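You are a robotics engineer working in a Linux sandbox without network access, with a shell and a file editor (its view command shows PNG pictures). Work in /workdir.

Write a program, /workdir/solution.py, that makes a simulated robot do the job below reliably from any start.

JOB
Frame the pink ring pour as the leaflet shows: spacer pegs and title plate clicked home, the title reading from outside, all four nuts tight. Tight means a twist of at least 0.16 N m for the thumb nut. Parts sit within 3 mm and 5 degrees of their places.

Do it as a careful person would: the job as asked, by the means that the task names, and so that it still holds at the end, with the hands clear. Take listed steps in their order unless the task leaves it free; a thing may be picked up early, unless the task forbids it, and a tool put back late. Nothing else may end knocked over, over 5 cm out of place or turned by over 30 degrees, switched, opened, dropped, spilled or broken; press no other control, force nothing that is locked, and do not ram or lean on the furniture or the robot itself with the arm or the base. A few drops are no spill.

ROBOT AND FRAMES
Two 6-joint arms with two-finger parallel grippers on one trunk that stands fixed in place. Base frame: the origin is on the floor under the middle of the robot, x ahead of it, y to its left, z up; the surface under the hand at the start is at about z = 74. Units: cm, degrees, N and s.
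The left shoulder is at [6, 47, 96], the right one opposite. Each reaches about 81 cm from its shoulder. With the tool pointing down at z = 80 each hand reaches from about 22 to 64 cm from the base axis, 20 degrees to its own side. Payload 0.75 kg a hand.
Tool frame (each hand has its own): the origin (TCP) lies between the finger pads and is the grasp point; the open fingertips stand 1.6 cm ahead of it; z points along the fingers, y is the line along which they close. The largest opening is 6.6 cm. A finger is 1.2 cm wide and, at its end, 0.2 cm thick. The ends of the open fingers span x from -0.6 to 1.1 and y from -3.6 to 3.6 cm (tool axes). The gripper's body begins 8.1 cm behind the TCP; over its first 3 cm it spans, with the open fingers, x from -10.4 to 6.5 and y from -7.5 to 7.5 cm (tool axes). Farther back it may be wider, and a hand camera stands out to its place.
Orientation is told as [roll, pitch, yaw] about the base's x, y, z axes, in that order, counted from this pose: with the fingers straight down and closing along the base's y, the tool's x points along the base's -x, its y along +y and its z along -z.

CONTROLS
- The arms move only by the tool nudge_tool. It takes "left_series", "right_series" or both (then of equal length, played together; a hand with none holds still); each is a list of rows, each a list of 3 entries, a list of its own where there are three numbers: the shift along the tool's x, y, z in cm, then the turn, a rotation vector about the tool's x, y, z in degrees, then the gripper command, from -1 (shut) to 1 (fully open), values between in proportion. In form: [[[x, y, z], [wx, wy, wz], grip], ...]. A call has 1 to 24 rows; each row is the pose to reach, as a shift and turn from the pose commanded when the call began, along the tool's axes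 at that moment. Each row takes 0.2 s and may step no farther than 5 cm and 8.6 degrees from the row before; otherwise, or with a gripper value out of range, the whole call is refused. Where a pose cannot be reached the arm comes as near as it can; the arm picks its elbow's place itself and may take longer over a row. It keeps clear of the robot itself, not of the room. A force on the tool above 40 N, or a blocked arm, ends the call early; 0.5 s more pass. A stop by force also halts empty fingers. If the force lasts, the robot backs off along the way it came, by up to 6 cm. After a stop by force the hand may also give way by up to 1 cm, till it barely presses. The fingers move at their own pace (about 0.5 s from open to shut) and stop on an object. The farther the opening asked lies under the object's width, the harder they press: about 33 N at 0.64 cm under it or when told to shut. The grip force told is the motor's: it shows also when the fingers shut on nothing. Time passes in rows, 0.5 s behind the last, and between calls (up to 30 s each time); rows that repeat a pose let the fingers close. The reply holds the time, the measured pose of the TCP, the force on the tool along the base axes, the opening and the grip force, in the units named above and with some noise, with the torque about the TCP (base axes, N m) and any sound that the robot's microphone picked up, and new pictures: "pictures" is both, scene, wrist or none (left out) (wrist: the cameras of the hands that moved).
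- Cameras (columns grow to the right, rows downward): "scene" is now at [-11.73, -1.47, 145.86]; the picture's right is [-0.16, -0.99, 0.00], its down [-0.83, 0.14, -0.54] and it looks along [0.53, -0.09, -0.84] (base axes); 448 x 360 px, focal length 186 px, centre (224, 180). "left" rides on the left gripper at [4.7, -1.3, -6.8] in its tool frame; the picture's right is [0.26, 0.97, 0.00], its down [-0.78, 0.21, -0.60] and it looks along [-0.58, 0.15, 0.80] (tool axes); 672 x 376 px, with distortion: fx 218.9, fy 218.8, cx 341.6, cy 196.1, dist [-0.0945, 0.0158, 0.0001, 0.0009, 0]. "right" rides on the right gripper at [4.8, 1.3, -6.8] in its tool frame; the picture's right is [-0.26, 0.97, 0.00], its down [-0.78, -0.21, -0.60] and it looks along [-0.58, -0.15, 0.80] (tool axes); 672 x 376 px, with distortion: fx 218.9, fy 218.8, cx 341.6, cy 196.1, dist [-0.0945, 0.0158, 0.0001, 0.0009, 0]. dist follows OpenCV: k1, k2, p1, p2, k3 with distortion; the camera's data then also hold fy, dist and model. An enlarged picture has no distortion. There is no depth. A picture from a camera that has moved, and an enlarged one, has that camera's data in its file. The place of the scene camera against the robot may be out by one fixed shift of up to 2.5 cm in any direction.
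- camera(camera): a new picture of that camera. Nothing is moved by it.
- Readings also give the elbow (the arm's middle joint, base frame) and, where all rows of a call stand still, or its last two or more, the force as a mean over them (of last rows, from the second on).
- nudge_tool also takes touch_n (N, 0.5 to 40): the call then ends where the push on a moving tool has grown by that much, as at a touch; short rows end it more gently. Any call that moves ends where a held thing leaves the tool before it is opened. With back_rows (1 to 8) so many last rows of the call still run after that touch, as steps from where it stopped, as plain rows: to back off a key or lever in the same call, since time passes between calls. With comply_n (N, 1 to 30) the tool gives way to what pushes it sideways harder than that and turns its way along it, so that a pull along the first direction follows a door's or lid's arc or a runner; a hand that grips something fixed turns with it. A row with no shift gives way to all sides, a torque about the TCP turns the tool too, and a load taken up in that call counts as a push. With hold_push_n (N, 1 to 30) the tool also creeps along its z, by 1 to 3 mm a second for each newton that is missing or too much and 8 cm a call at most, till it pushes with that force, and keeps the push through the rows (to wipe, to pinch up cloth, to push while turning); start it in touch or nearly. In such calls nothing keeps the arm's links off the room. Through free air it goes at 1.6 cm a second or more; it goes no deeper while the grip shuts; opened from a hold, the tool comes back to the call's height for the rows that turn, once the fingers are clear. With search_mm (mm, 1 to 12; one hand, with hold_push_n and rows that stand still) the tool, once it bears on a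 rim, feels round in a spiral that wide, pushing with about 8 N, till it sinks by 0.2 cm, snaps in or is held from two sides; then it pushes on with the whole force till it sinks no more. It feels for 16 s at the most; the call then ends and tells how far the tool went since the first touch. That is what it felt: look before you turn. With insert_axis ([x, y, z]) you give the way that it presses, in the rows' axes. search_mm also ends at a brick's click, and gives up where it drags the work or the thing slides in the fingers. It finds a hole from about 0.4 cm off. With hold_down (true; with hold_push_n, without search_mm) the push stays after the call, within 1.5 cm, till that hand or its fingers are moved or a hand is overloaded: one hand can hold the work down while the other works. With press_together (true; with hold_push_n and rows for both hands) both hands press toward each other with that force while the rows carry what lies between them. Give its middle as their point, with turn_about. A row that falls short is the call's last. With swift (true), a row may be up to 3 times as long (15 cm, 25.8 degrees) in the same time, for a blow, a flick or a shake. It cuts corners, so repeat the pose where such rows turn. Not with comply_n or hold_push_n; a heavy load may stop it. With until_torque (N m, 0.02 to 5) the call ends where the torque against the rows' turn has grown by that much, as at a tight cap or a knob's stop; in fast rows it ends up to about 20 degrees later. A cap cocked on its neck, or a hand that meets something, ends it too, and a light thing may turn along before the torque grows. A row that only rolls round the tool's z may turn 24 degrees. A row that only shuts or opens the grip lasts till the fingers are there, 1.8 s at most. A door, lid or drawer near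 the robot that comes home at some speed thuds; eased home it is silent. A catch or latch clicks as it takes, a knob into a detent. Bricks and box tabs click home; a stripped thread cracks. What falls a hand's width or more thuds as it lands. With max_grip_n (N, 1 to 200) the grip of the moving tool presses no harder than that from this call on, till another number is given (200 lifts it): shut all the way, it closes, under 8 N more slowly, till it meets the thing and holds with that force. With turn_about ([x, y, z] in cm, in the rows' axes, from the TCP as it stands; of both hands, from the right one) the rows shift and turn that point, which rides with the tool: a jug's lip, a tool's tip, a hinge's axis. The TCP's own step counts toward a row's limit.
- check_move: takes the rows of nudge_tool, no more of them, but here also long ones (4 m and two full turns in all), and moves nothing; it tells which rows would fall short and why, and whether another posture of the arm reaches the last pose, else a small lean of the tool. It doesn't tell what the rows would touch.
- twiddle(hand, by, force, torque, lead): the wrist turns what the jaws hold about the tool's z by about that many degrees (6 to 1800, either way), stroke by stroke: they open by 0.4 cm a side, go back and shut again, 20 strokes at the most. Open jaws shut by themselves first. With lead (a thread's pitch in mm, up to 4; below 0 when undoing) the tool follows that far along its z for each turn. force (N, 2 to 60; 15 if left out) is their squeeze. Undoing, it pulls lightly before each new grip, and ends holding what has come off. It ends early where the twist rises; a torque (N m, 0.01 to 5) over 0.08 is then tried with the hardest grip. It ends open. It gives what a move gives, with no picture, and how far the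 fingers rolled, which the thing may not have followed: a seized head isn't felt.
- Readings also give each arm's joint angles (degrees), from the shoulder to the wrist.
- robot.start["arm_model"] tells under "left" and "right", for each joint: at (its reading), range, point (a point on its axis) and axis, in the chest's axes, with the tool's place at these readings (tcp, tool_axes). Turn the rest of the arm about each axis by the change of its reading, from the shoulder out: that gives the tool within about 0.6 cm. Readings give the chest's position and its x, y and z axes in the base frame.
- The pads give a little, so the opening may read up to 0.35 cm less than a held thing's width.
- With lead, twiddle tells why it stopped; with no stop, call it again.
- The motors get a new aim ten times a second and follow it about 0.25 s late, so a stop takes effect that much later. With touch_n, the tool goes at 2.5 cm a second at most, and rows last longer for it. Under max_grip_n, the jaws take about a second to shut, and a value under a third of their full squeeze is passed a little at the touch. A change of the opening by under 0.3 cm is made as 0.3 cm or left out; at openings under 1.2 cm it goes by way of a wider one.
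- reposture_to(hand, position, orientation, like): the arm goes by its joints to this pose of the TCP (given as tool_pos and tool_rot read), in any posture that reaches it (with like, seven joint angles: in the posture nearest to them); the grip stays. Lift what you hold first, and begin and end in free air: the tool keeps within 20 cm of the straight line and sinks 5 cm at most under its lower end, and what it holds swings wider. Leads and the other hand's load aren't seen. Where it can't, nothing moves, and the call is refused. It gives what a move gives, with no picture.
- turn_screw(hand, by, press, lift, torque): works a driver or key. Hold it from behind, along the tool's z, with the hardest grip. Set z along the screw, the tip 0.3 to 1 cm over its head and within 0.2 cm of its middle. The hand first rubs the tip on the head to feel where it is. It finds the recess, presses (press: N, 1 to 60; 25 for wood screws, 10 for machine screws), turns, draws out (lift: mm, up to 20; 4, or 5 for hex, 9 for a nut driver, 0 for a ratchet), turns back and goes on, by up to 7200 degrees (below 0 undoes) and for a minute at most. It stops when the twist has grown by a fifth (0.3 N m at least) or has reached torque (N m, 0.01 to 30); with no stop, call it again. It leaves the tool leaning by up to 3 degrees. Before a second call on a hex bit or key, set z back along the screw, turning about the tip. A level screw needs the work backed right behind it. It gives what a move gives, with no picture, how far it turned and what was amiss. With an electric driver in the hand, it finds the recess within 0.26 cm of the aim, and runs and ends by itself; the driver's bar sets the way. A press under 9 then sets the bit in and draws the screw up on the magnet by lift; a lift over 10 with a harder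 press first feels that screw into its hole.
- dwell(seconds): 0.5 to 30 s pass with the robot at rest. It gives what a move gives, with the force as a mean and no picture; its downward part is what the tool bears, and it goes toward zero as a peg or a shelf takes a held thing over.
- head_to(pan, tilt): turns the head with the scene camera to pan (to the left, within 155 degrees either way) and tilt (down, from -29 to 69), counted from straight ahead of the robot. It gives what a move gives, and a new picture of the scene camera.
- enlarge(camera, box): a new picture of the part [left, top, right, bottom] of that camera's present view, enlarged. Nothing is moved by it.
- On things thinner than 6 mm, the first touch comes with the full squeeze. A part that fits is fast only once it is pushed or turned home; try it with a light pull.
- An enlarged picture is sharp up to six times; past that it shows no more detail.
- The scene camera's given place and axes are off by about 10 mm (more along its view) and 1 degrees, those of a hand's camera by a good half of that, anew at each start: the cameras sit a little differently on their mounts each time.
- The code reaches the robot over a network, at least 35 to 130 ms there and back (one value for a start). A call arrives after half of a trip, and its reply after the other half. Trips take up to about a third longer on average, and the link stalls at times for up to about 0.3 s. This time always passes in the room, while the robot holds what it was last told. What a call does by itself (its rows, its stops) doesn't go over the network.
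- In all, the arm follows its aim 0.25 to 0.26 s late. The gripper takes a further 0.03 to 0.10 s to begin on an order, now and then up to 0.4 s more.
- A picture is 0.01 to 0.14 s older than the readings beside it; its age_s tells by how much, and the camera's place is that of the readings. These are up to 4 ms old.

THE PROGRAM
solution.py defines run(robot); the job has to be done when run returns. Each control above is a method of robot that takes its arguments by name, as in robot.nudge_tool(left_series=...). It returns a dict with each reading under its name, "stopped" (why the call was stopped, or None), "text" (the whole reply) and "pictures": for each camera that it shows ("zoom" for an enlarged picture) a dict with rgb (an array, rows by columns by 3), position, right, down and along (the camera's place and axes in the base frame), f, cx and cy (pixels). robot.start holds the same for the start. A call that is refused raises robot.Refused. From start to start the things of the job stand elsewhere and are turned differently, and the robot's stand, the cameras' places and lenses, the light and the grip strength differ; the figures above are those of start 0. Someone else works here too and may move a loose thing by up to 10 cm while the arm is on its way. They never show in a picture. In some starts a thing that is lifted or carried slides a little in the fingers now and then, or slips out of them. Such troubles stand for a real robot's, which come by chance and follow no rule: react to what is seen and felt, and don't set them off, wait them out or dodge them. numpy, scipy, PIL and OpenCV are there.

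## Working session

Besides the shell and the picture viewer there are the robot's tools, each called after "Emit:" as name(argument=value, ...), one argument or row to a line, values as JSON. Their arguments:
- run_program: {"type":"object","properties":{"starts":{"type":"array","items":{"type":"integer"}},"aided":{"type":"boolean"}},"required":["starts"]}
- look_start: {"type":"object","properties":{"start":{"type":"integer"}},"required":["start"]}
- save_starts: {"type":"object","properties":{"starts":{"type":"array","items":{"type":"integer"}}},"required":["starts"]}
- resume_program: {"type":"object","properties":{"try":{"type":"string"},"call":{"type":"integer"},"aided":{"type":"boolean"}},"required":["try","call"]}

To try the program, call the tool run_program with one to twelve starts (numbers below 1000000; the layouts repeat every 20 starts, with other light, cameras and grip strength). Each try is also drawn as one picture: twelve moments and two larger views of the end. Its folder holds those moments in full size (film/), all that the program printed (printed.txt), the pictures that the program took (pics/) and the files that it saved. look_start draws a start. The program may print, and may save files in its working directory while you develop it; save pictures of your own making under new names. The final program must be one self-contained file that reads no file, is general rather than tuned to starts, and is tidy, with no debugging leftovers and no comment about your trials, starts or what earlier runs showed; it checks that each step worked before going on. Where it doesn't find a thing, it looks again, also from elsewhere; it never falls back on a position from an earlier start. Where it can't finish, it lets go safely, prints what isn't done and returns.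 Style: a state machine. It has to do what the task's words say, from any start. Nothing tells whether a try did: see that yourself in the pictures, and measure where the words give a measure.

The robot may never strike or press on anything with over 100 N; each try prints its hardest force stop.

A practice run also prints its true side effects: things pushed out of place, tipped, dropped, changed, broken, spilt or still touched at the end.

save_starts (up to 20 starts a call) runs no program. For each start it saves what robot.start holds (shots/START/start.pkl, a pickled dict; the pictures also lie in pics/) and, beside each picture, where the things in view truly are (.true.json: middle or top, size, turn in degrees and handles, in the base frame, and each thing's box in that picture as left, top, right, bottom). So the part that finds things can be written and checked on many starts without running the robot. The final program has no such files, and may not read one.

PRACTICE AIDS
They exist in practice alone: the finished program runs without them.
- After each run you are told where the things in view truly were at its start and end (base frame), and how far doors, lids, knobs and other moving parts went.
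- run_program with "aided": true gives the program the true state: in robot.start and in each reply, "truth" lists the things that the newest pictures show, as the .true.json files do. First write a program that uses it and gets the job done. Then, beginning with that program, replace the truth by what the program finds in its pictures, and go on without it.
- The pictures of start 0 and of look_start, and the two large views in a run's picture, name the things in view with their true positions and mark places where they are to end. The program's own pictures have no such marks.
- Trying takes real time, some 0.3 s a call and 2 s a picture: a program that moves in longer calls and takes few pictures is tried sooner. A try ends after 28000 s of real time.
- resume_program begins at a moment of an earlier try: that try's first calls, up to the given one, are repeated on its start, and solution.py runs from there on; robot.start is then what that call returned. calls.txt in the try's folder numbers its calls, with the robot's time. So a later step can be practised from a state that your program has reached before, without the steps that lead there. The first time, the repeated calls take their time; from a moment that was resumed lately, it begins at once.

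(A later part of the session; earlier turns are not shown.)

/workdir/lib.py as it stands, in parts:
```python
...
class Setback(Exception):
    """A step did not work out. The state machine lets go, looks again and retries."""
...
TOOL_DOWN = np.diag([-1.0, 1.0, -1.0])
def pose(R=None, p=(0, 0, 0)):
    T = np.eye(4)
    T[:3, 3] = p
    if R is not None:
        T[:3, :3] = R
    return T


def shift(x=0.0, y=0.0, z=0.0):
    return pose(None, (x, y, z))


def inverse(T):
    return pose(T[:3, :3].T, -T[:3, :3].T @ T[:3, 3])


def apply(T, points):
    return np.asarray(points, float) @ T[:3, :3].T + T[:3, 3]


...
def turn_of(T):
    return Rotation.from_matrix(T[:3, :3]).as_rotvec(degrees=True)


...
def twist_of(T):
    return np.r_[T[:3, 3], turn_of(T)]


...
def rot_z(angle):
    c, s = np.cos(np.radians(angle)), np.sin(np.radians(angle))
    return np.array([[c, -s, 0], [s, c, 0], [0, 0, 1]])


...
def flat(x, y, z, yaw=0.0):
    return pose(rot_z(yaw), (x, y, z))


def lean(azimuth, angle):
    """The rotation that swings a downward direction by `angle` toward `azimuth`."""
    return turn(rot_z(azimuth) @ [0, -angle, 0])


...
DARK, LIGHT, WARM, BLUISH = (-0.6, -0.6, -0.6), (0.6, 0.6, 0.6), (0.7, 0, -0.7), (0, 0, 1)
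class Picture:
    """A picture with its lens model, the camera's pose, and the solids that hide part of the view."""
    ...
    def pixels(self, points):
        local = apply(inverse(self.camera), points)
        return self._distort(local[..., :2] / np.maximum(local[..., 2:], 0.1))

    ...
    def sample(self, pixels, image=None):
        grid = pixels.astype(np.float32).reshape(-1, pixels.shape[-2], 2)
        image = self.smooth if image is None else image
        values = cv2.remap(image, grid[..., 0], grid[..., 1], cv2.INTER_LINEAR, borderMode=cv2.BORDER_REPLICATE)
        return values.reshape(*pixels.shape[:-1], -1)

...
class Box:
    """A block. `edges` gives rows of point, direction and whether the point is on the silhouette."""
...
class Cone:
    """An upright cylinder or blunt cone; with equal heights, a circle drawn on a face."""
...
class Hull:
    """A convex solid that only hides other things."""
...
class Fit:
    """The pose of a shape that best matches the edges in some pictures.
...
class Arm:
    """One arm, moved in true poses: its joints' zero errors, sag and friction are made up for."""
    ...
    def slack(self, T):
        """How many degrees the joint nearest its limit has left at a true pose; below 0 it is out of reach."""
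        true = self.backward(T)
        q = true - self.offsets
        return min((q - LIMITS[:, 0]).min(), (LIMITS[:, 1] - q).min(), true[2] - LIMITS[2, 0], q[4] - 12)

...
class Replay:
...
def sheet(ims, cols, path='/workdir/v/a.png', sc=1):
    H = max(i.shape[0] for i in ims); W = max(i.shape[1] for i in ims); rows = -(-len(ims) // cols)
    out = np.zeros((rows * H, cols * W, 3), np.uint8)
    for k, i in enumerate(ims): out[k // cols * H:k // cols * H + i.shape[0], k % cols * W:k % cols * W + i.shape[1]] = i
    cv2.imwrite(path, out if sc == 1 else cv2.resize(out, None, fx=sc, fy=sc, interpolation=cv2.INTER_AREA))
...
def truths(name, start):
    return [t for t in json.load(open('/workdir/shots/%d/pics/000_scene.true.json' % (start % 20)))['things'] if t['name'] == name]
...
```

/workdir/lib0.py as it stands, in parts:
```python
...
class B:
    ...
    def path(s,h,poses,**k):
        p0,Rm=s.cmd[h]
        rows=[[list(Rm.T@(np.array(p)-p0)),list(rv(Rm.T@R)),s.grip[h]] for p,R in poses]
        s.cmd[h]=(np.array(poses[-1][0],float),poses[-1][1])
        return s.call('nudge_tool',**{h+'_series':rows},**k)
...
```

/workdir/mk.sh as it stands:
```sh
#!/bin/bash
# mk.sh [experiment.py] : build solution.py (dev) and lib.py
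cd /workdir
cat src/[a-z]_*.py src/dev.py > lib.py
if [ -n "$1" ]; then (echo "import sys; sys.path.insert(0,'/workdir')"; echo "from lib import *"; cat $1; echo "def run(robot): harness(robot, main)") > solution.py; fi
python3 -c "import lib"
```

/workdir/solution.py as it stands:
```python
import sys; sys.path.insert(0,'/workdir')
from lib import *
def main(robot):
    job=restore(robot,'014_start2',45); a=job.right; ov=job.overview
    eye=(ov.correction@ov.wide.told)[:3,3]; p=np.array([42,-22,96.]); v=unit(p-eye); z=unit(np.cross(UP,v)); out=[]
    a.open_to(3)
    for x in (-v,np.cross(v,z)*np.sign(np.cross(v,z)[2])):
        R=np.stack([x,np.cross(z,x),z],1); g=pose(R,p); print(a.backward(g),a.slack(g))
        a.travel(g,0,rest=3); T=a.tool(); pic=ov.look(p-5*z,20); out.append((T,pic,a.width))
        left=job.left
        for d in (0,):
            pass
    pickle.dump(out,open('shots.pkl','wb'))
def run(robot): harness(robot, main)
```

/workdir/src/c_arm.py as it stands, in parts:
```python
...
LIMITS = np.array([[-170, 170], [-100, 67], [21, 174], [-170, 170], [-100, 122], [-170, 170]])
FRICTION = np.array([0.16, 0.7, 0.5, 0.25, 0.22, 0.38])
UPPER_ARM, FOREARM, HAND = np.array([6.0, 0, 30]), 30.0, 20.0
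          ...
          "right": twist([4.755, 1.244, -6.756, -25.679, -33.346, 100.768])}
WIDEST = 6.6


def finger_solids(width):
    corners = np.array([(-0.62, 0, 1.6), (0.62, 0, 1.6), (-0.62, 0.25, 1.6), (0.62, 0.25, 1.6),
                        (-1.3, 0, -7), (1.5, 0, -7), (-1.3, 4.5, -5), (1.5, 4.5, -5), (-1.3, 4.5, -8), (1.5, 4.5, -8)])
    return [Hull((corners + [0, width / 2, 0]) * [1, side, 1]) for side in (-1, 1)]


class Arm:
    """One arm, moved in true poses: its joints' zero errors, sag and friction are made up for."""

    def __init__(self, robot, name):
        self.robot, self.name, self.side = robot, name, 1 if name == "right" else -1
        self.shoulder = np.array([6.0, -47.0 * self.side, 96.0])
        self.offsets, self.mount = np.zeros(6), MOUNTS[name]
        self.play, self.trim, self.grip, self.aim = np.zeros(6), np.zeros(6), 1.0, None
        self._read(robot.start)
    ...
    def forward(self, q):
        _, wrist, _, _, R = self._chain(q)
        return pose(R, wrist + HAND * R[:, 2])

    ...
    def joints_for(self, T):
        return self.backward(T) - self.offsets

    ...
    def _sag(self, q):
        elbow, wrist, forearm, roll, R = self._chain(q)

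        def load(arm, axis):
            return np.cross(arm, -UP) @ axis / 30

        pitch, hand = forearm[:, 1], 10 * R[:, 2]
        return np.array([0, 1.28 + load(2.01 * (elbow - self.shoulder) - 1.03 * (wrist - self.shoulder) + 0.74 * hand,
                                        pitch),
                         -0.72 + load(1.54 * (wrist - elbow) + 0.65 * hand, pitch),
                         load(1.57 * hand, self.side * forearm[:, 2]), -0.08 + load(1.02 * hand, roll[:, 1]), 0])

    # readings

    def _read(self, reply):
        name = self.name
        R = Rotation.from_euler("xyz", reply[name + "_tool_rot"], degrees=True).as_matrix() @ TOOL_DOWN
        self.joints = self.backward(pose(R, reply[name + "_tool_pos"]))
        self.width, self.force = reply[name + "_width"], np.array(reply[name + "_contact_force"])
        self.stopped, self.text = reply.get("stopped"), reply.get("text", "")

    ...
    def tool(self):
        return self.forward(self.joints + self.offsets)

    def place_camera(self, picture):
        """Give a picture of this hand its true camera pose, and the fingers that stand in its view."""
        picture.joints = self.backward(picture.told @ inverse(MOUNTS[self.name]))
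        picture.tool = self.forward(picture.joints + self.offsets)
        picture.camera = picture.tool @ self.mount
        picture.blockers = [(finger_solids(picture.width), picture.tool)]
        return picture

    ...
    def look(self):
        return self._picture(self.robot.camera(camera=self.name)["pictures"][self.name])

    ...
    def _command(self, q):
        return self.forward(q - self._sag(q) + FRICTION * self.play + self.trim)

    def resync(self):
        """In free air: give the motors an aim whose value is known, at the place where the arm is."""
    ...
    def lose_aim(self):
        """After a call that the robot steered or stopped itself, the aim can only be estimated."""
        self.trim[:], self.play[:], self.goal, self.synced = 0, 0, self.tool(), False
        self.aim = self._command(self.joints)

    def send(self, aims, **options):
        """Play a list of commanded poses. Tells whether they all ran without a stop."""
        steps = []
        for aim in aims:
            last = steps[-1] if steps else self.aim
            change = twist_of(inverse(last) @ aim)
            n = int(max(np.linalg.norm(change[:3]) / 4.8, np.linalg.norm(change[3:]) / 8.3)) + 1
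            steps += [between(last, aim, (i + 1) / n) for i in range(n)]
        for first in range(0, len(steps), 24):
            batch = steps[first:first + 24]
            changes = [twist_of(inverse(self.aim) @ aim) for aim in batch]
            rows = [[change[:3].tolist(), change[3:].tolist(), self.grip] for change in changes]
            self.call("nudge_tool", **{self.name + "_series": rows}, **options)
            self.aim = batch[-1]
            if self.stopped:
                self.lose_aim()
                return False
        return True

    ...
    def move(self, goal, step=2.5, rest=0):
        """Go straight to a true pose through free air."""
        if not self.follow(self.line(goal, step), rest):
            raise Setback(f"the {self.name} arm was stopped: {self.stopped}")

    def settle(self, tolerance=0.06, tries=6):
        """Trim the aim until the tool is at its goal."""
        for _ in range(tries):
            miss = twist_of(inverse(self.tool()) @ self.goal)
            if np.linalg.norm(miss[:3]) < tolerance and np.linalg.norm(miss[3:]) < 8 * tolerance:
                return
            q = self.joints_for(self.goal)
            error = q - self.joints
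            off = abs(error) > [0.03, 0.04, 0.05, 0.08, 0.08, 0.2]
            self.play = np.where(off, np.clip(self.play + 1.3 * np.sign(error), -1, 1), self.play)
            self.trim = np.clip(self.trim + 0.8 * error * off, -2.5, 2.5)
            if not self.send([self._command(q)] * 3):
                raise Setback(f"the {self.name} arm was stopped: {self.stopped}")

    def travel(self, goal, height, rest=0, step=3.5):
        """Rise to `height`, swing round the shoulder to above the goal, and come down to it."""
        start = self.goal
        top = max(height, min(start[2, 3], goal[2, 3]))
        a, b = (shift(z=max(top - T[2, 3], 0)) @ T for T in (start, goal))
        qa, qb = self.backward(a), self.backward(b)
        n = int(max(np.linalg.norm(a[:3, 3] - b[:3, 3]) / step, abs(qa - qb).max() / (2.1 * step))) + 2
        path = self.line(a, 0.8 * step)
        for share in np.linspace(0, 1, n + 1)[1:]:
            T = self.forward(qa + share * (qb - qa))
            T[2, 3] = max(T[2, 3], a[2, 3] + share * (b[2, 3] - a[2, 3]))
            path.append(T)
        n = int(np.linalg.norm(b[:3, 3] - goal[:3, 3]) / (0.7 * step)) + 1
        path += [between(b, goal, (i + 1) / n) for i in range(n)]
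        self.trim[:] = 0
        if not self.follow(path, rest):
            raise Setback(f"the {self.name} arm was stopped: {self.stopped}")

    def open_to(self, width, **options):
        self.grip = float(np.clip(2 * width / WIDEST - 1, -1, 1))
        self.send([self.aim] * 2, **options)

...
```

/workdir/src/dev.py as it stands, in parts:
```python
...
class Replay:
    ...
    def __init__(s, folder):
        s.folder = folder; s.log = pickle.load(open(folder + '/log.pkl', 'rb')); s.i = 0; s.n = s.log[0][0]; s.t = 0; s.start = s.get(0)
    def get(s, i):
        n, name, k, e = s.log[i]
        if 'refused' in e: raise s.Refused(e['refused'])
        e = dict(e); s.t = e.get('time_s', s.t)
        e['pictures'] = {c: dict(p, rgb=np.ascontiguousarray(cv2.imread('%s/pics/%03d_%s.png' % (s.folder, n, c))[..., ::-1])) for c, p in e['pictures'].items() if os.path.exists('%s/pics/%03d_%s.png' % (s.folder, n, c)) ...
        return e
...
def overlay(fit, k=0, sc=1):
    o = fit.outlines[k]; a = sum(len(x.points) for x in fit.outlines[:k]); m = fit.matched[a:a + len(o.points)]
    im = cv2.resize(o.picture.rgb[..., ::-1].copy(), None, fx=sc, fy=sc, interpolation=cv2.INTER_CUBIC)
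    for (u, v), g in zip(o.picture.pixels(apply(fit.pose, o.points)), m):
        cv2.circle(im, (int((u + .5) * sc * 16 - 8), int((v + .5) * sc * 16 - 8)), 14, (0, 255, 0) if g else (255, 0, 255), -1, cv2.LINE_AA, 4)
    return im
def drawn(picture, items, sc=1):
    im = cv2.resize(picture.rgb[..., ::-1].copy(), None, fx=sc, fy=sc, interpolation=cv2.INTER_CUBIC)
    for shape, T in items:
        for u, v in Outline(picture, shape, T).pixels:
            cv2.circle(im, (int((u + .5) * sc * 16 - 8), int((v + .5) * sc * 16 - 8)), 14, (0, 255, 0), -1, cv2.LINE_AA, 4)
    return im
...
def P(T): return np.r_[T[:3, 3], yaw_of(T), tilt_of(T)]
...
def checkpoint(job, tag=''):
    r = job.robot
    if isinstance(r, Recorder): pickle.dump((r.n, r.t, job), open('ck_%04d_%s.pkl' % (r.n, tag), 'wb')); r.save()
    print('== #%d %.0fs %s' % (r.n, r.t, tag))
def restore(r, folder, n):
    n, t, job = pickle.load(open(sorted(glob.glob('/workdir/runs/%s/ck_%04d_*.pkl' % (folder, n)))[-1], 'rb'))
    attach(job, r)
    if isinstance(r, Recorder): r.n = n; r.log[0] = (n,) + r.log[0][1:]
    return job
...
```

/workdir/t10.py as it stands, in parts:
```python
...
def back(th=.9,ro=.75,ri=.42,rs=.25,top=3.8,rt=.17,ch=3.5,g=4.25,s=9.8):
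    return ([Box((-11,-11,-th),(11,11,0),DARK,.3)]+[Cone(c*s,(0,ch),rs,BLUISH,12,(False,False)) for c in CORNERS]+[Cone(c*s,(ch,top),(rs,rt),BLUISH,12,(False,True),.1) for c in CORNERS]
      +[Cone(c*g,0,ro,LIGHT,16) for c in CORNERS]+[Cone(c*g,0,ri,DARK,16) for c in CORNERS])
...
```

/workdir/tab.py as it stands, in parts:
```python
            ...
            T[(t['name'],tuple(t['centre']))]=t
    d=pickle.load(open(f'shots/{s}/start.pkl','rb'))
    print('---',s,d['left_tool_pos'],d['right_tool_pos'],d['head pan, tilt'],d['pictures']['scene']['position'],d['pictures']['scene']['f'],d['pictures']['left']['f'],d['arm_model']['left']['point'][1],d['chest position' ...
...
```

View /workdir/v/a.png

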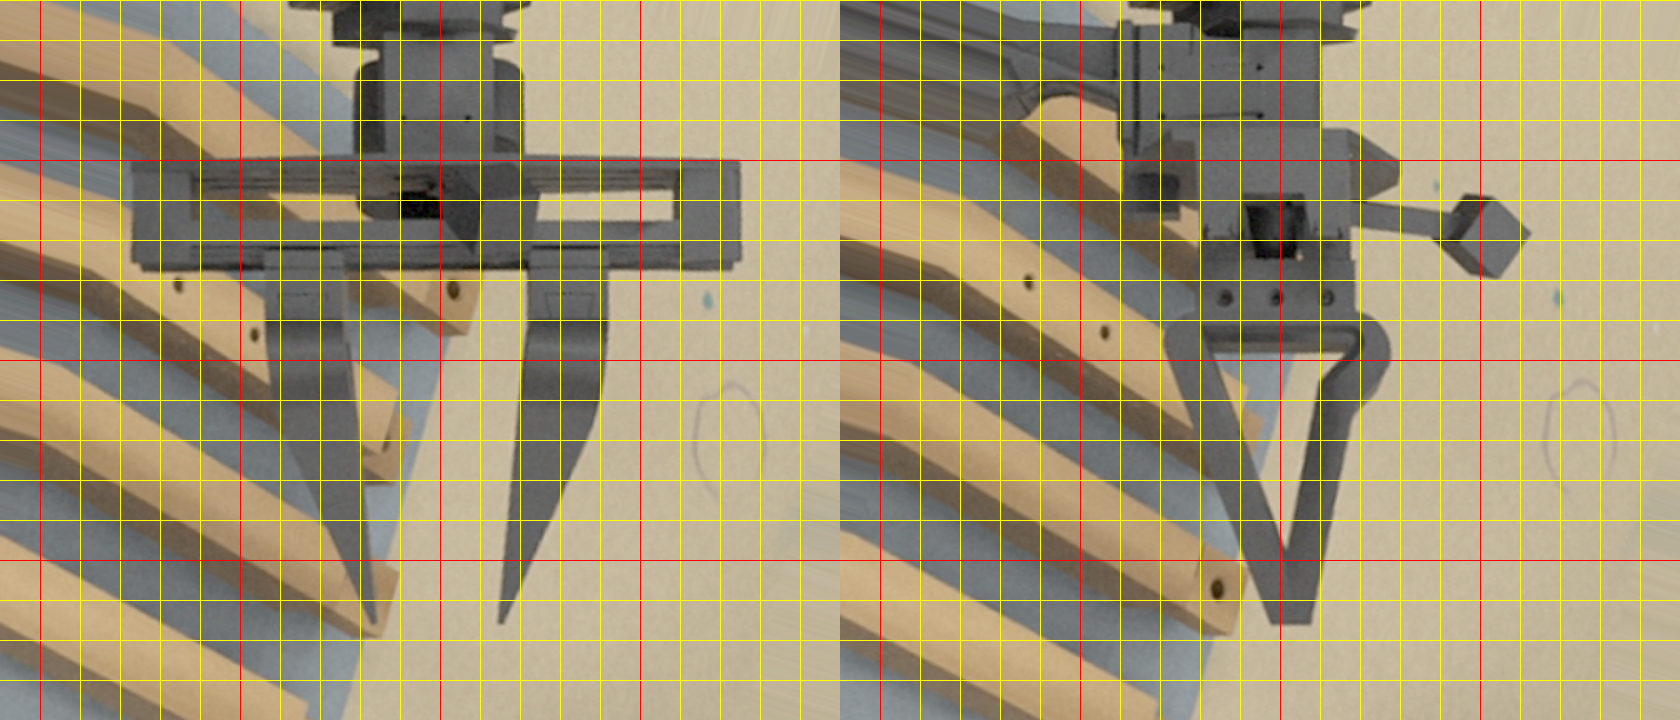

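```bash
cd /workdir && cat > src/d_shapes.py <<'E'
# ---------------------------------------------------------------------------- the kit
# Origins: the frame back's top face, a peg's disc top, a nut's top, the plate's face, a rail's and the picture's foot.

BACK_HEIGHT, STUD_TOP, STUD_AT, GROMMET_AT, RAIL_HEIGHT = 1.1, 3.8, 9.8, 4.25, 2.8
CORNERS = np.array([(-1, -1), (-1, 1), (1, 1), (1, -1)])
SLAB = [Box((-11, -11, -0.88), (11, 11, 0), DARK, 0.4)]
STUDS = ([Cone(corner * STUD_AT, (0, 3.5), 0.285, BLUISH, 8, (False, False)) for corner in CORNERS]
         + [Cone(corner * STUD_AT, STUD_TOP, 0.2, None, 8) for corner in CORNERS])
GROMMETS = ([Cone(corner * GROMMET_AT, 0, 0.76, LIGHT, 16) for corner in CORNERS]
            + [Cone(corner * GROMMET_AT, 0, 0.37, DARK, 12) for corner in CORNERS])
BACK = SLAB + STUDS + GROMMETS
PEG = [Cone((0, 0), (-0.8, 0), 1.3, LIGHT, 40), Cone((0, 0), (0, 0.3), 0.7, None, 12, (True, False), 0),
       Cone((0, 0), (0.3, 1.1), (0.7, 0.2), None, 14, (False, True), 0.2)]
NUT = [Cone((0, 0), (-1.2, -0.1), 0.99, WARM, 32, (True, False), 0.15), Cone((0, 0), 0, 0.935, None, 32),
       Cone((0, 0), 0, 0.333, DARK, 16)]
PLATE = [Box((-0.79, -2.9, -0.49), (0.79, 2.9, 0), WARM, 0.2)]
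PAINTING = [Box((-7.6, -7.6, 0), (7.6, 7.6, 1.8), None, 0.4)]


def rail_shape(low, high):
    """A rail whose half laps lie between these heights."""
    return ([Box((-8.56, -1.2, 0), (8.56, 1.2, RAIL_HEIGHT), WARM, 0.4),
             Box((-11, -1.2, low), (-8.56, 1.2, high), WARM, 0.25), Box((8.56, -1.2, low), (11, 1.2, high), WARM, 0.25)]
            + [Cone((end * STUD_AT, 0), high, 0.44, DARK, 12) for end in (-1, 1)])


LOWER_RAIL, UPPER_RAIL = rail_shape(0, 1.37), rail_shape(1.43, RAIL_HEIGHT)
PLATE_HOLES = [Cone((side * 1.8, 0), RAIL_HEIGHT, 0.3, DARK, 12) for side in (-1, 1)]


E
python3 - <<'E'
s=open('/workdir/src/c_arm.py').read()
a=s.index('def finger_solids'); b=s.index('class Arm')
s=s[:a]+'''TIP = np.array([0.25, 0.0, 1.6])
FINGER = np.array([(x, y, z) for z, xs, ys in ((1.65, (-0.3, 0.85), (0, 0.2)), (-4.0, (-2.5, 2.5), (0.5, 2.5)),
                                                (-5.5, (-2.9, 2.9), (0.65, 2.8)), (-7.3, (-2.1, 2.1), (0.7, 2.8)))
                   for x in xs for y in ys])
SLIDE = Box((-2.1, -7.6, -10.2), (2.1, 7.6, -7.3))


def hand_solids(width):
    return [Hull((FINGER + [0, width / 2, 0]) * [1, side, 1]) for side in (-1, 1)] + [SLIDE]


'''+s[b:]
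s=s.replace('finger_solids(picture','hand_solids(picture').replace('WIDEST = 6.6\n\n\n','WIDEST = 6.6\n')
s=s.replace('FRICTION = np.array([0.16, 0.7, 0.5, 0.25, 0.22, 0.38])','FRICTION = np.array([0.18, 0.7, 0.45, 0.1, 0.08, 0.25])')
a=s.index('        pitch, hand = forearm'); b=s.index('    # readings')
s=s[:a]+'''        pitch, hand, camera = forearm[:, 1], 10 * R[:, 2], 5 * R[:, 0]
        return np.array([0, 0.54 + load(0.9 * (elbow - self.shoulder), pitch),
                         0.2 + load(0.45 * (wrist - elbow) + 0.5 * hand, pitch),
                         load(1.4 * hand - 0.3 * camera, self.side * forearm[:, 2]),
                         load(0.4 * hand - 0.5 * camera, roll[:, 1]) - 0.06, load(0.5 * camera, self.side * R[:, 2])])

'''+s[b:]
s=s.replace('''            if self.stopped:
                self.lose_aim()
                return False
''','''            if self.stopped or "out of reach" in self.text:
                self.stopped = self.stopped or "out of reach"
                self.lose_aim()
                return False
''')
a=s.index('    def settle'); b=s.index('    def travel')
s=s[:a]+'''    def _slopes(self, point):
        """How a point of the tool moves, in cm for each degree of each joint."""
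        q = self.joints + self.offsets
        here = apply(self.forward(q), point)
        return np.stack([apply(self.forward(q + 0.1 * axis), point) - here for axis in np.eye(6)], 1) / 0.1

    def settle(self, point=TIP, tolerance=0.07, spin_tolerance=1.0, tries=5):
        """Trim the aim until a point of the tool is over its goal. Fine trims use the wrist, which barely sticks."""
        for _ in range(tries):
            error = self.joints_for(self.goal) - self.joints
            miss = apply(self.goal, point) - apply(self.tool(), point)
            spin = turn_of(self.goal @ inverse(self.tool()))[2]
            if np.hypot(*miss[:2]) < tolerance and abs(miss[2]) < 0.25 and abs(spin) < spin_tolerance:
                return
            slopes = self._slopes(point)
            change = error * (abs(error) > [0.15, 0.3, 0.6, 9, 9, 9])
            change[3:5] = np.linalg.lstsq(slopes[:2, 3:5], (miss - slopes @ change)[:2], rcond=0.2)[0]
            spins = turn_of(self.forward(self.joints + self.offsets + change) @ inverse(self.tool()))[2]
            if abs(spin - spins) > 0.6 * spin_tolerance:
                change[5] = self.side * (spin - spins) / min(self.goal[2, 2], -0.5)
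            self.play = np.where(abs(change) > 0.05, np.sign(change), self.play)
            self.trim = np.clip(self.trim + 0.85 * change, -2.5, 2.5)
            if not self.send([self._command(self.joints_for(self.goal))] * 3):
                raise Setback(f"the {self.name} arm was stopped: {self.stopped}")

'''+s[b:]
open('/workdir/src/c_arm.py','w').write(s)
s=open('/workdir/src/dev.py').read()
s=s.replace('''        e['pictures'] = {c: dict(p, rgb=np.ascontiguousarray(cv2.imread('%s/pics/%03d_%s.png' % (s.folder, n, c))[..., ::-1])) for c, p in e['pictures'].items() if os.path.exists('%s/pics/%03d_%s.png' % (s.folder, n, c))}''',
'''        fs = {c: '%s/pics/%03d_%s.png' % (s.folder, s.num.get(n, 0), c) for c in e['pictures']}
        e['pictures'] = {c: dict(p, rgb=np.ascontiguousarray(cv2.imread(fs[c])[..., ::-1])) for c, p in e['pictures'].items() if os.path.exists(fs[c])}''')
s=s.replace("s.t = 0; s.start = s.get(0)","s.t = 0\n        have = sorted({int(os.path.basename(f).split('_')[0]) for f in glob.glob(folder + '/pics/*.png')} - {0}); want = [e[0] for e in s.log[1:] if e[3].get('pictures')]\n        s.num = dict(zip(want, have)); s.start = s.get(0)")
s+='''def keep(name, im):
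    cv2.imwrite(name + '.jpg', im)
def say(a, tag=''):
    T = a.tool(); print('  %-10s #%d tip %s miss %s rot %s F %s w %.2f' % (tag, a.robot.n, apply(T, TIP), apply(T, TIP) - apply(a.goal, TIP), turn_of(T @ inverse(a.goal)), a.force, a.width))
'''
open('/workdir/src/dev.py','w').write(s)
E
cat > x1.py <<'E'
def grip_pose(point,spin=0,tilt=0):
    R=rot_z(spin)@lean(0,tilt)@TOOL_DOWN
    return pose(R,np.array(point)-R@TIP)
def main(robot):
    job=restore(robot,'014_start2',45); a=job.right; ov=job.overview; a.resync()
    shape=LOWER_RAIL+PLATE_HOLES
    T=job.back@flat(2,-27.2,-1.1); G=grip_pose((-4.5,0,1.6))
    a.open_to(4.4); a.travel(shift(z=4)@T@G,88,rest=3); say(a,'pre')
    w=a.look(); f=Fit([w],shape,T,(.5,.5,.2,1,1,2),(12,8,5,3,2)); keep('a1',overlay(f)); T=f.pose; print(P(T),f.quality)
    a.move(shift(z=1.5)@T@G,1,2); say(a); a.settle(); say(a); a.move(T@G,.7,1); say(a); a.open_to(0); say(a,'shut')
    a.move(shift(z=6)@T@G,1.5,3); say(a,'lifted')
    w=a.look(); f=Fit([w],shape,w.tool@inverse(G),(.5,.2,.3,1,3,1),(12,8,5,3,2)); keep('a2',overlay(f)); held=inverse(w.tool)@f.pose; print('held',twist_of(G@held),f.quality)
    seat=flat(-9.8,0,0,90); back=job.back
    a.travel(shift(z=4.5)@back@seat@inverse(held),88,rest=3); say(a,'hover')
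    for k in range(2):
        w=a.look(); f=Fit([w],shape,w.tool@held,(.3,.1,.2,.5,1,.5),(5,3,2)); held=inverse(w.tool)@f.pose; print('held',twist_of(G@held),f.quality)
        g=Fit([w],BACK,back,(.3,.3,.1,.15,.15,1),(8,5,3,2),[(shape,f.pose)]); keep('a3%d'%k,overlay(g)); back=g.pose; print('back',P(back),g.quality,g.count)
        a.move(shift(z=4.3)@back@seat@inverse(held),.5,2); say(a); a.settle(held[:3,3],spin_tolerance=.25); say(a,'settled')
        print('rel',twist_of(inverse(back@seat)@a.tool()@held))
    job.held=held; job.back=back; checkpoint(job,'hover')
    for z in(3.8,3.3,2.8,2,1,0,-.3):
        a.move(shift(z=z)@back@seat@inverse(held),.25,1); say(a,'z%.1f'%z); print('rel',twist_of(inverse(back@seat)@a.tool()@held))
    keep('a4',drawn(a.look(),[(BACK,back)]))
    checkpoint(job,'down')
    start=shift(z=.2)@a.goal
    for ang in range(-5,-36,-5):
        a.move(back@flat(0,0,0,ang)@inverse(back)@start,.5,1); say(a,'turn%d'%ang); print(robot.log[-1][3]['right_torque'])
    p=ov.look(back[:3,3],36); g=Fit([p],BACK,back@flat(0,0,0,-32),(1,1,.1,.1,.1,5),(20,12,8,5,3,2)); keep('a5',overlay(g)); print(P(inverse(back)@g.pose),g.quality)
E
./mk.sh x1.py
```

```text
(no output)
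```

Emit:
resume_program(
  try="014_start2",
  call=45,
)

```text
start 2: the program ran to its end; ended at 141 s after 37 calls; force stops 0; side effects: frame rail0 is still touched; picture: runs/016_start2/film.png
truly, at the start (base frame, cm): frame back middle [46.8, -6.0, 77.0], turned -90.0 degrees; pink ring pour middle [49.7, 17.5, 77.9], turned -90.0 degrees; drilled rail middle [48.8, -33.2, 76.0], turned -180.0 degrees; plain rail middle [48.8, -22.0, 76.0], turned -180.0 degrees; plain rail middle [48.8, -27.6, 76.0], turned -180.0 degrees; plain rail middle [48.8, -38.8, 76.0], turned -180.0 degrees; spacer peg middle [30.8, 6.7, 75.9], turned -129.0 degrees; spacer peg middle [42.0, 32.3, 75.3], turned 30.0 degrees; spacer peg middle [30.8, 16.7, 75.9], turned 145.0 degrees; spacer peg middle [34.4, 21.7, 75.8], turned -53.0 degrees; thumb nut middle [30.0, -20.0, 75.2], turned 71.0 degrees; thumb nut middle [46.1, -45.3, 74.6], turned -128.0 degrees; thumb nut middle [31.7, -13.2, 75.2], turned -54.0 degrees; thumb nut middle [31.0, -45.3, 74.6], turned 6.0 degrees; title plate middle [30.6, -1.7, 75.1], turned -98.0 degrees; framing work board middle [45.0, -6.0, 75.5], turned -90.0 degrees
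truly, at the end (base frame, cm): frame back middle [47.0, -5.3, 77.0], turned -121.0 degrees; pink ring pour middle [49.7, 17.5, 77.9], turned -90.0 degrees; drilled rail middle [38.7, -0.2, 77.2], turned -122.0 degrees; plain rail middle [48.8, -22.0, 76.0], turned -180.0 degrees; plain rail middle [48.8, -27.6, 76.0], turned -180.0 degrees; plain rail middle [48.8, -38.8, 76.0], turned -180.0 degrees; spacer peg middle [30.8, 6.7, 75.9], turned -129.0 degrees; spacer peg middle [42.0, 32.3, 75.3], turned 30.0 degrees; spacer peg middle [30.8, 16.7, 75.9], turned 145.0 degrees; spacer peg middle [34.4, 21.7, 75.8], turned -53.0 degrees; thumb nut middle [30.0, -20.0, 75.2], turned 71.0 degrees; thumb nut middle [31.7, -13.2, 75.2], turned -54.0 degrees; title plate middle [30.5, -1.7, 75.1], turned -99.0 degrees; framing work board middle [45.0, -6.0, 75.5], turned -90.0 degrees; leaflet middle [76.3, -1.0, 87.3], turned -87.0 degrees
```

```bash
cd /workdir && cat > sh.py <<'E'
import sys,glob,os,cv2,numpy as np
from lib import sheet
d=sys.argv[1]; d=sorted(glob.glob('runs/*'))[-1] if d=='.' else glob.glob('runs/'+d+'*')[0]
fs=[f for p in (sys.argv[4:] or ['*.jpg']) for f in sorted(glob.glob(d+'/'+p))]
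ims=[]
for f in fs:
    im=cv2.imread(f); im=np.ascontiguousarray(im[::-1,::-1]) if im.shape[1]==672 else im
    cv2.putText(im,os.path.basename(f),(4,16),0,.6,(0,255,255),1); ims.append(im)
sheet(ims,int(sys.argv[2]),sc=float(sys.argv[3]))
E
cat $(ls -d runs/* | tail -1)/out.txt | cut -c1-220; python3 sh.py . 3 .8
```

```text
  pre        #48 tip [ 43.88 -33.75  80.15] miss [-0.04 -0.16 -0.03] rot [-0.04  0.03  0.14] F [ 1.3 -0.3  1.3] w 4.40
[ 48.44 -33.69  74.55  -0.72   1.14] 0.9110320284697508
             #50 tip [ 43.73 -33.79  77.53] miss [-0.2  -0.19 -0.09] rot [-0.19  0.34 -0.06] F [-2.2 -0.9  1.3] w 4.40
             #53 tip [ 43.92 -33.64  77.43] miss [-0.01 -0.03 -0.19] rot [ 0.08 -0.27  0.06] F [-0.1  0.5  0.8] w 4.40
             #54 tip [ 44.02 -33.6   76.04] miss [ 0.1   0.   -0.08] rot [ 0.1  -0.26  0.17] F [-0.6 -0.9  2.1] w 4.40
  shut       #55 tip [ 44.07 -33.64  76.04] miss [ 0.14 -0.04 -0.08] rot [-0.12 -0.46  0.16] F [0.3 0.  4.8] w 2.36
  lifted     #56 tip [ 44.2  -33.55  82.22] miss [0.28 0.05 0.09] rot [-0.18 -0.58  0.09] F [-0.9 -0.6 -4.6] w 2.36
held [-0.23  0.06  0.1  -0.22  0.92 -0.15] 0.7666666666666667
  hover      #59 tip [ 36.87 -10.72  81.55] miss [-0.11 -0.13 -0.06] rot [ 0.11 -0.11 -0.1 ] F [1.2 0.6 0.8] w 2.36
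held [-0.25  0.05  0.1  -0.45  0.99 -0.22] 0.7302325581395349
back [46.68 -6.45 75.69 -0.72  0.07] 0.9271844660194175 206
             #61 tip [ 36.66 -10.86  81.16] miss [-0.25 -0.26 -0.27] rot [-0.42  0.32  0.06] F [-2.9 -3.2  0.7] w 2.36
  settled    #64 tip [ 36.84 -10.6   81.57] miss [-0.06  0.01  0.15] rot [-0.23  0.31 -0.04] F [-3.5 -4.9 -0.2] w 2.36
rel [ 0.    0.07  4.43  0.31  0.23 -0.04]
held [-0.24  0.06  0.12 -0.64  0.77 -0.08] 0.7571428571428571
back [46.7  -6.45 75.69 -0.71  0.11] 0.9177215189873418 158
             #66 tip [ 36.89 -10.61  81.61] miss [-0.05  0.01  0.18] rot [-0.22  0.09  0.08] F [-3.6 -5.1  0. ] w 2.36
  settled    #66 tip [ 36.89 -10.61  81.61] miss [-0.05  0.01  0.18] rot [-0.22  0.09  0.08] F [-3.6 -5.1  0. ] w 2.36
rel [0.   0.06 4.46 0.08 0.22 0.08]
== #66 122s hover
  z3.8       #67 tip [ 36.95 -10.53  81.17] miss [0.02 0.08 0.25] rot [-0.02 -0.12  0.08] F [0.7 0.5 1. ] w 2.36
rel [ 0.08 -0.01  4.04 -0.12  0.02  0.08]
  z3.3       #68 tip [ 36.96 -10.59  80.81] miss [0.03 0.02 0.39] rot [-0.03 -0.22  0.08] F [ 0.6 -0.5  3.8] w 2.36
rel [ 0.02 -0.02  3.68 -0.22  0.02  0.08]
  z2.8       #69 tip [ 36.93 -10.64  80.18] miss [-0.   -0.03  0.25] rot [-0.22 -0.11  0.09] F [0.8 0.  0.9] w 2.36
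rel [-0.04  0.01  3.03 -0.11  0.22  0.09]
  z2.0       #70 tip [ 36.93 -10.65  79.25] miss [ 0.   -0.03  0.12] rot [-0.31  0.    0.1 ] F [-1.6 -0.8  1.2] w 2.36
rel [-0.04  0.01  2.1  -0.    0.31  0.1 ]
  z1.0       #71 tip [ 36.95 -10.61  78.35] miss [0.02 0.   0.22] rot [-0.4   0.11  0.11] F [-0.4 -1.7  1.7] w 2.36
rel [-0.   -0.    1.19  0.11  0.4   0.11]
  z0.0       #72 tip [ 36.97 -10.61  77.31] miss [ 0.04 -0.    0.18] rot [-0.3   0.01  0.02] F [-0.3  0.6  1.4] w 2.36
rel [-0.01 -0.03  0.16  0.01  0.3   0.02]
  z-0.3      #73 tip [ 36.96 -10.61  77.18] miss [0.03 0.01 0.36] rot [-0.1  -0.09  0.02] F [-0.7 -1.   5.6] w 2.36
rel [ 0.   -0.03  0.05 -0.1   0.1   0.02]
== #74 132s down
  turn-5     #75 tip [36.75 -9.91 77.2 ] miss [ 0.14 -0.16  0.17] rot [-0.47 -0.19  0.31] F [-3.9 -6.8  2.2] w 2.36
[0.04, -0.05, 0.38]
  turn-10    #76 tip [36.46 -8.94 77.28] miss [ 0.11 -0.09  0.25] rot [-0.24  0.17  0.92] F [-4.1 -7.6  1.3] w 2.36
[0.07, -0.04, 0.43]
  turn-15    #77 tip [36.32 -7.84 77.26] miss [0.13 0.11 0.23] rot [-0.48  0.08  0.4 ] F [-2.6 -3.4  0.3] w 2.36
[-0.12, 0.01, 0.2]
  turn-20    #78 tip [36.25 -6.99 77.29] miss [0.15 0.03 0.26] rot [-0.25 -0.13  0.8 ] F [-3.3 -7.   0.7] w 2.36
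[-0.02, -0.06, 0.4]
  turn-25    #79 tip [36.18 -6.1  77.24] miss [ 0.09 -0.01  0.21] rot [-0.35 -0.12  0.99] F [-3.1 -7.2  0.5] w 2.36
[0.09, -0.06, 0.42]
  turn-30    #80 tip [36.15 -5.15 77.24] miss [-0.01  0.03  0.21] rot [-0.33 -0.3   0.98] F [-3.1 -7.2  0.4] w 2.36
[0.03, -0.06, 0.43]
  turn-35    #81 tip [36.31 -4.19 77.31] miss [-0.01  0.06  0.27] rot [-0.21 -0.32  0.77] F [-0.8 -3.6  1.9] w 2.36
[-0.11, 0.08, 0.39]
[  0.33   0.68  -0.06 -31.53   0.03] 0.6921768707482994
```

View /workdir/v/a.png

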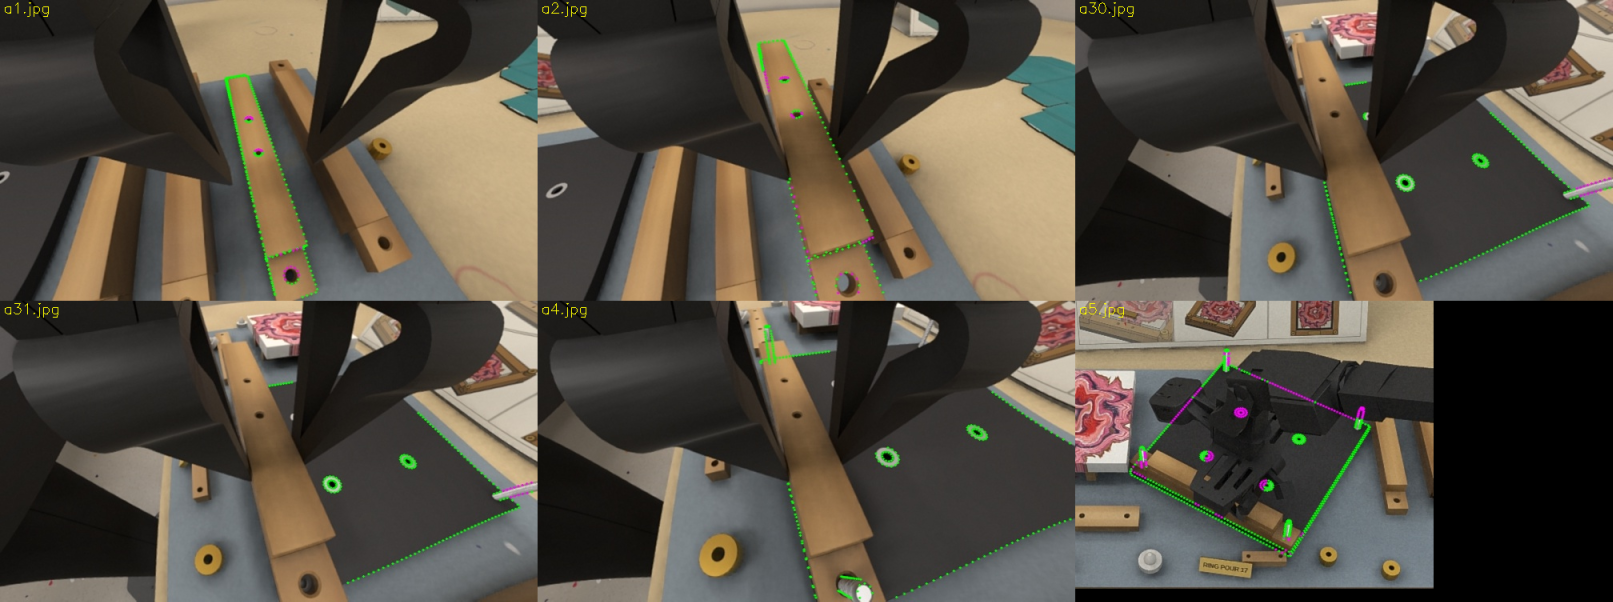

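```bash
cd /workdir && python3 - <<'E'
from lib import *
ims=[]
for s in range(20):
    d=pickle.load(open(f'shots/{s}/start.pkl','rb')); p=Picture(d['pictures']['scene']); c=np.array(truths('frame back',s)[0]['centre'])
    lf=[t for f in glob.glob(f'shots/{s}/pics/*.true.json') for t in json.load(open(f))['things'] if 'leaflet' in t['name']]
    print(s,[(np.round(np.array(t['centre'])-c*[1,1,0],1).tolist(),t['yaw'],t['size'],t['tilt']) for t in lf[:1]],end=' ')
    X,Y=np.meshgrid(np.arange(36,-24,-.25),np.arange(45,-45,-.25),indexing='ij')
    im=p.sample(p.pixels(np.stack([X+c[0],Y+c[1],0*X+74.3],-1)),p.rgb)[...,::-1].copy(); cv2.putText(im,str(s),(4,16),0,.6,(0,0,255),1); ims.append(im)
sheet(ims,5)
E
```

```text
0 [] 1 [] 2 [] 3 [] 4 [] 5 [] 6 [] 7 [] 8 [] 9 [([26.8, -8.1, 87.3], -89.0, [42.0, 19.3, 26.5], 0)] 10 [] 11 [] 12 [] 13 [] 14 [] 15 [] 16 [] 17 [([27.3, -0.8, 87.3], -92.0, [42.0, 19.3, 26.5], 0)] 18 [] 19 [] 
```

View /workdir/v/a.png

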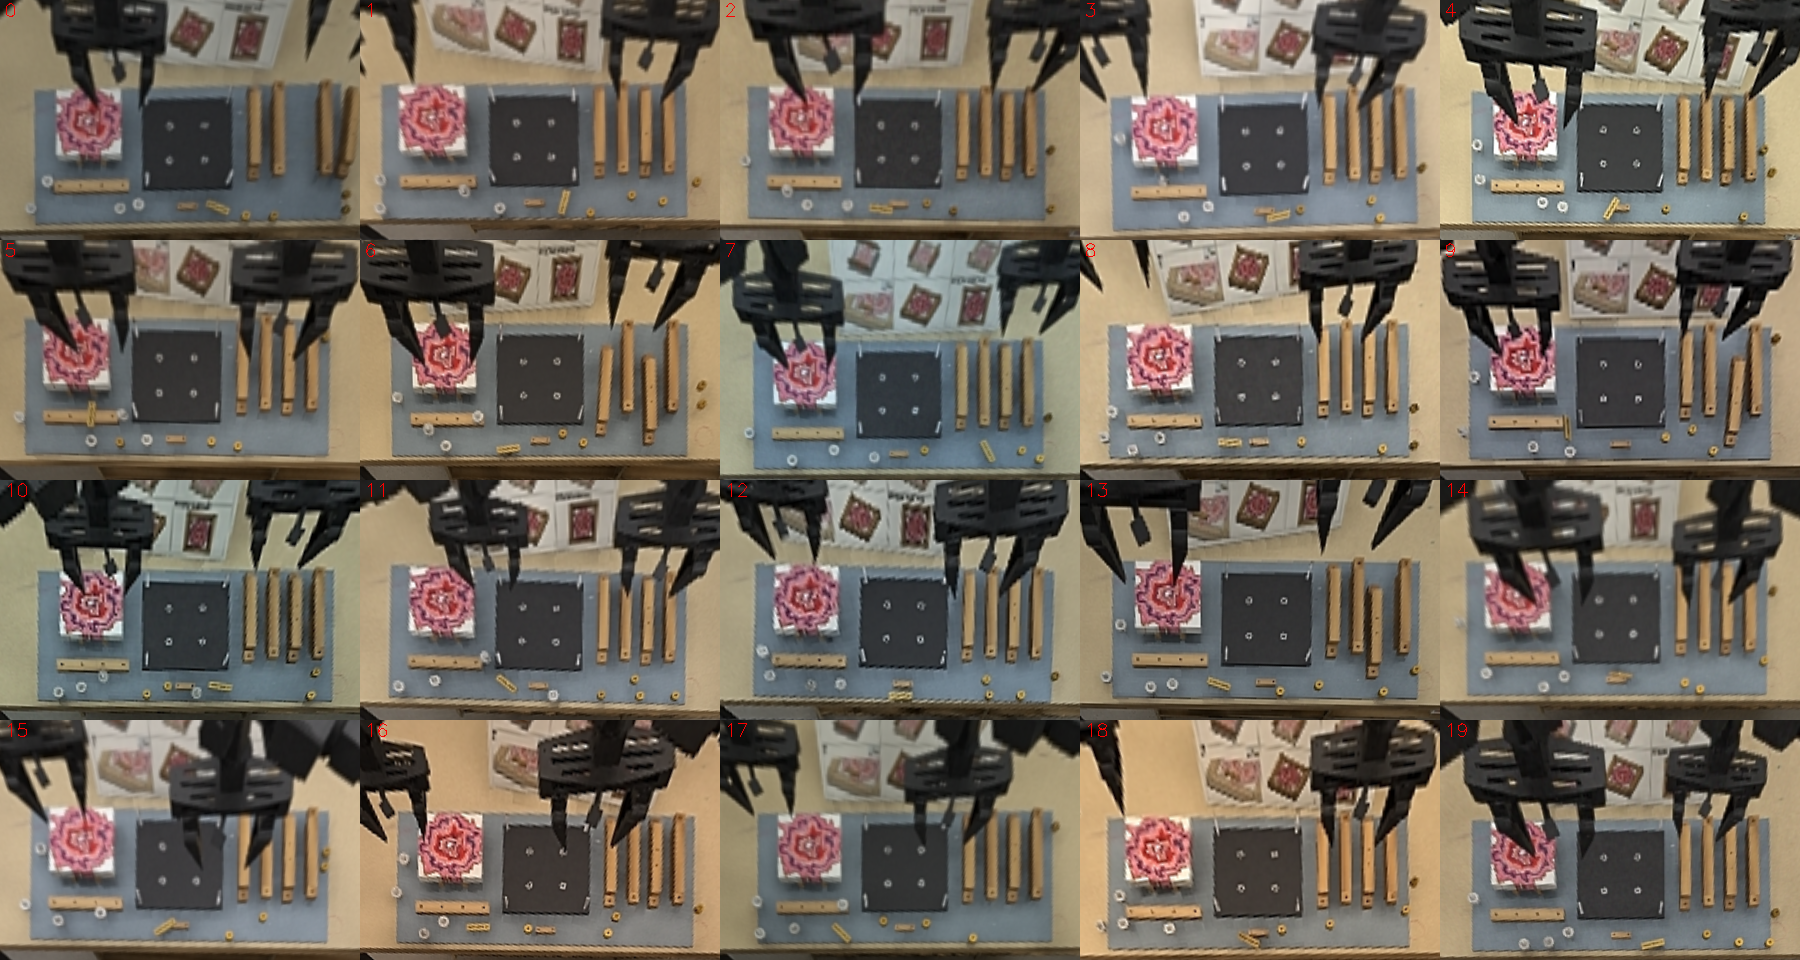

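```bash
cd /workdir && cat > x1.py <<'E'
def main(robot):
    job=restore(robot,'014_start2',45); a=job.right
    a.resync(); a.travel(pose(TOOL_DOWN,[38,-22,86]),90)
    for az,tilt,yaw in((0,0,0),(0,0,90),(0,0,180),(0,15,0),(0,30,0),(0,30,180),(45,30,45),(45,30,225),(30,35,120),(0,45,0),(-45,30,-45)):
        out=[]
        for y in(-5,-25,-45):
            ok=None
            for x in (36,32,29,26,23,20):
                T=pose(lean(az,tilt)@rot_z(yaw if yaw<=180 else yaw-360)@TOOL_DOWN,[x,y,76.5]); c=twist_of(inverse(a.aim)@T)
                if a.slack(T)<0: out.append('s'); break
                t=robot._r.check_move(right_series=[[c[:3].tolist(),c[3:].tolist(),1]])['text']
                if 'every row' not in t: out.append('b' if 'body' in t else t[:150]); break
                ok=x
            out.append(ok)
        print(az,tilt,yaw,out)
E
./mk.sh x1.py; python3 - <<'E'
from lib import *
for f,n0 in(('014_start2',77),('014_start10',71)):
    r=Replay('runs/'+f); a=Arm(r,'right')
    for n,c,k,e in r.log:
        if n in(n0-3,n0-2,n0-1,n0) and c=='nudge_tool': print(n,len(k['right_series']),e['right_tool_pos'],e['right_tool_rot'],e['right_joint angles'])
E
```

```text
76 24 [27.22, -22.27, 86.39] [-4.5, -34.1, 35.4] [60.1, -4.1, 0.0, 145.4, -64.5, 19.7, 84.4]
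77 8 [25.59, -22.54, 80.9] [2.3, -33.9, 27.3] [61.6, 6.8, 0.0, 150.2, -113.3, 17.7, 143.4]
70 24 [26.03, -4.04, 81.82] [0.7, -33.6, 28.2] [74.5, 25.9, 0.0, 111.1, -54.2, 28.9, 91.4]
71 4 [26.02, -4.0, 80.61] [0.7, -33.7, 28.4] [74.5, 27.6, 0.0, 111.2, -57.1, 27.7, 94.5]
```

Emit:
resume_program(
  try="014_start2",
  call=45,
)

```text
start 2: the program ran to its end; ended at 107 s after 88 calls; force stops 0; side effects: none; picture: runs/017_start2/film.png
truly, at the start (base frame, cm): frame back middle [46.8, -6.0, 77.0], turned -90.0 degrees; pink ring pour middle [49.7, 17.5, 77.9], turned -90.0 degrees; drilled rail middle [48.8, -33.2, 76.0], turned -180.0 degrees; plain rail middle [48.8, -22.0, 76.0], turned -180.0 degrees; plain rail middle [48.8, -27.6, 76.0], turned -180.0 degrees; plain rail middle [48.8, -38.8, 76.0], turned -180.0 degrees; spacer peg middle [30.8, 6.7, 75.9], turned -129.0 degrees; spacer peg middle [42.0, 32.3, 75.3], turned 30.0 degrees; spacer peg middle [30.8, 16.7, 75.9], turned 145.0 degrees; spacer peg middle [34.4, 21.7, 75.8], turned -53.0 degrees; thumb nut middle [30.0, -20.0, 75.2], turned 71.0 degrees; thumb nut middle [46.1, -45.3, 74.6], turned -128.0 degrees; thumb nut middle [31.7, -13.2, 75.2], turned -54.0 degrees; thumb nut middle [31.0, -45.3, 74.6], turned 6.0 degrees; title plate middle [30.6, -1.7, 75.1], turned -98.0 degrees; framing work board middle [45.0, -6.0, 75.5], turned -90.0 degrees
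truly, at the end (base frame, cm): frame back middle [46.8, -6.0, 77.0], turned -90.0 degrees; pink ring pour middle [49.7, 17.5, 77.9], turned -90.0 degrees; drilled rail middle [48.8, -33.2, 76.0], turned -180.0 degrees; plain rail middle [48.8, -22.0, 76.0], turned -180.0 degrees; plain rail middle [48.8, -27.6, 76.0], turned -180.0 degrees; plain rail middle [48.8, -38.8, 76.0], turned -180.0 degrees; spacer peg middle [30.8, 6.7, 75.9], turned -129.0 degrees; spacer peg middle [42.0, 32.3, 75.3], turned 30.0 degrees; spacer peg middle [30.8, 16.7, 75.9], turned 145.0 degrees; spacer peg middle [34.4, 21.7, 75.8], turned -53.0 degrees; thumb nut middle [30.0, -20.0, 75.2], turned 71.0 degrees; thumb nut middle [46.1, -45.3, 74.6], turned -128.0 degrees; thumb nut middle [31.7, -13.2, 75.2], turned -54.0 degrees; thumb nut middle [31.0, -45.3, 74.6], turned 6.0 degrees; title plate middle [30.6, -1.7, 75.1], turned -98.0 degrees; framing work board middle [45.0, -6.0, 75.5], turned -90.0 degrees
```

```bash
cd /workdir && cat $(ls -d runs/* | tail -1)/out.txt | cut -c1-260
```

```text
0 0 0 ['b', 26, 'b', 23, 'b', 26]
0 0 90 ['b', 26, 'b', 26, 'b', 26]
0 0 180 ['right hand would fall short: row 1 (row 1: joint 6 at its end (1 is at the shoulder); short by 6.0 cm and 55.0 degrees; another posture of the arm rea', None, 'right hand would fall short: row 1 (row 1: joint 6 at its end (1 is at the shoulder); shor
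0 15 0 ['b', 26, 'b', 26, 's', None]
0 30 0 ['b', 29, 'b', 29, 's', None]
0 30 180 ['right hand would fall short: row 1 (row 1: joint 6 at its end (1 is at the shoulder); short by 7.6 cm and 71.0 degrees; another posture of the arm rea', None, 'right hand would fall short: row 1 (row 1: joint 6 at its end (1 is at the shoulder); sho
45 30 45 ['s', None, 's', None, 's', 29]
45 30 225 ['s', None, 's', None, 'b', 32]
30 35 120 ['b', 29, 'b', 29, 'right hand would fall short: row 1 (row 1: joint 4 at its end (1 is at the shoulder); short by 6.5 cm and 31.0 degrees; another posture of the arm rea', None]
0 45 0 ['b', 29, 'b', 32, 's', None]
-45 30 -45 ['b', 29, 'b', 29, 's', 29]
```

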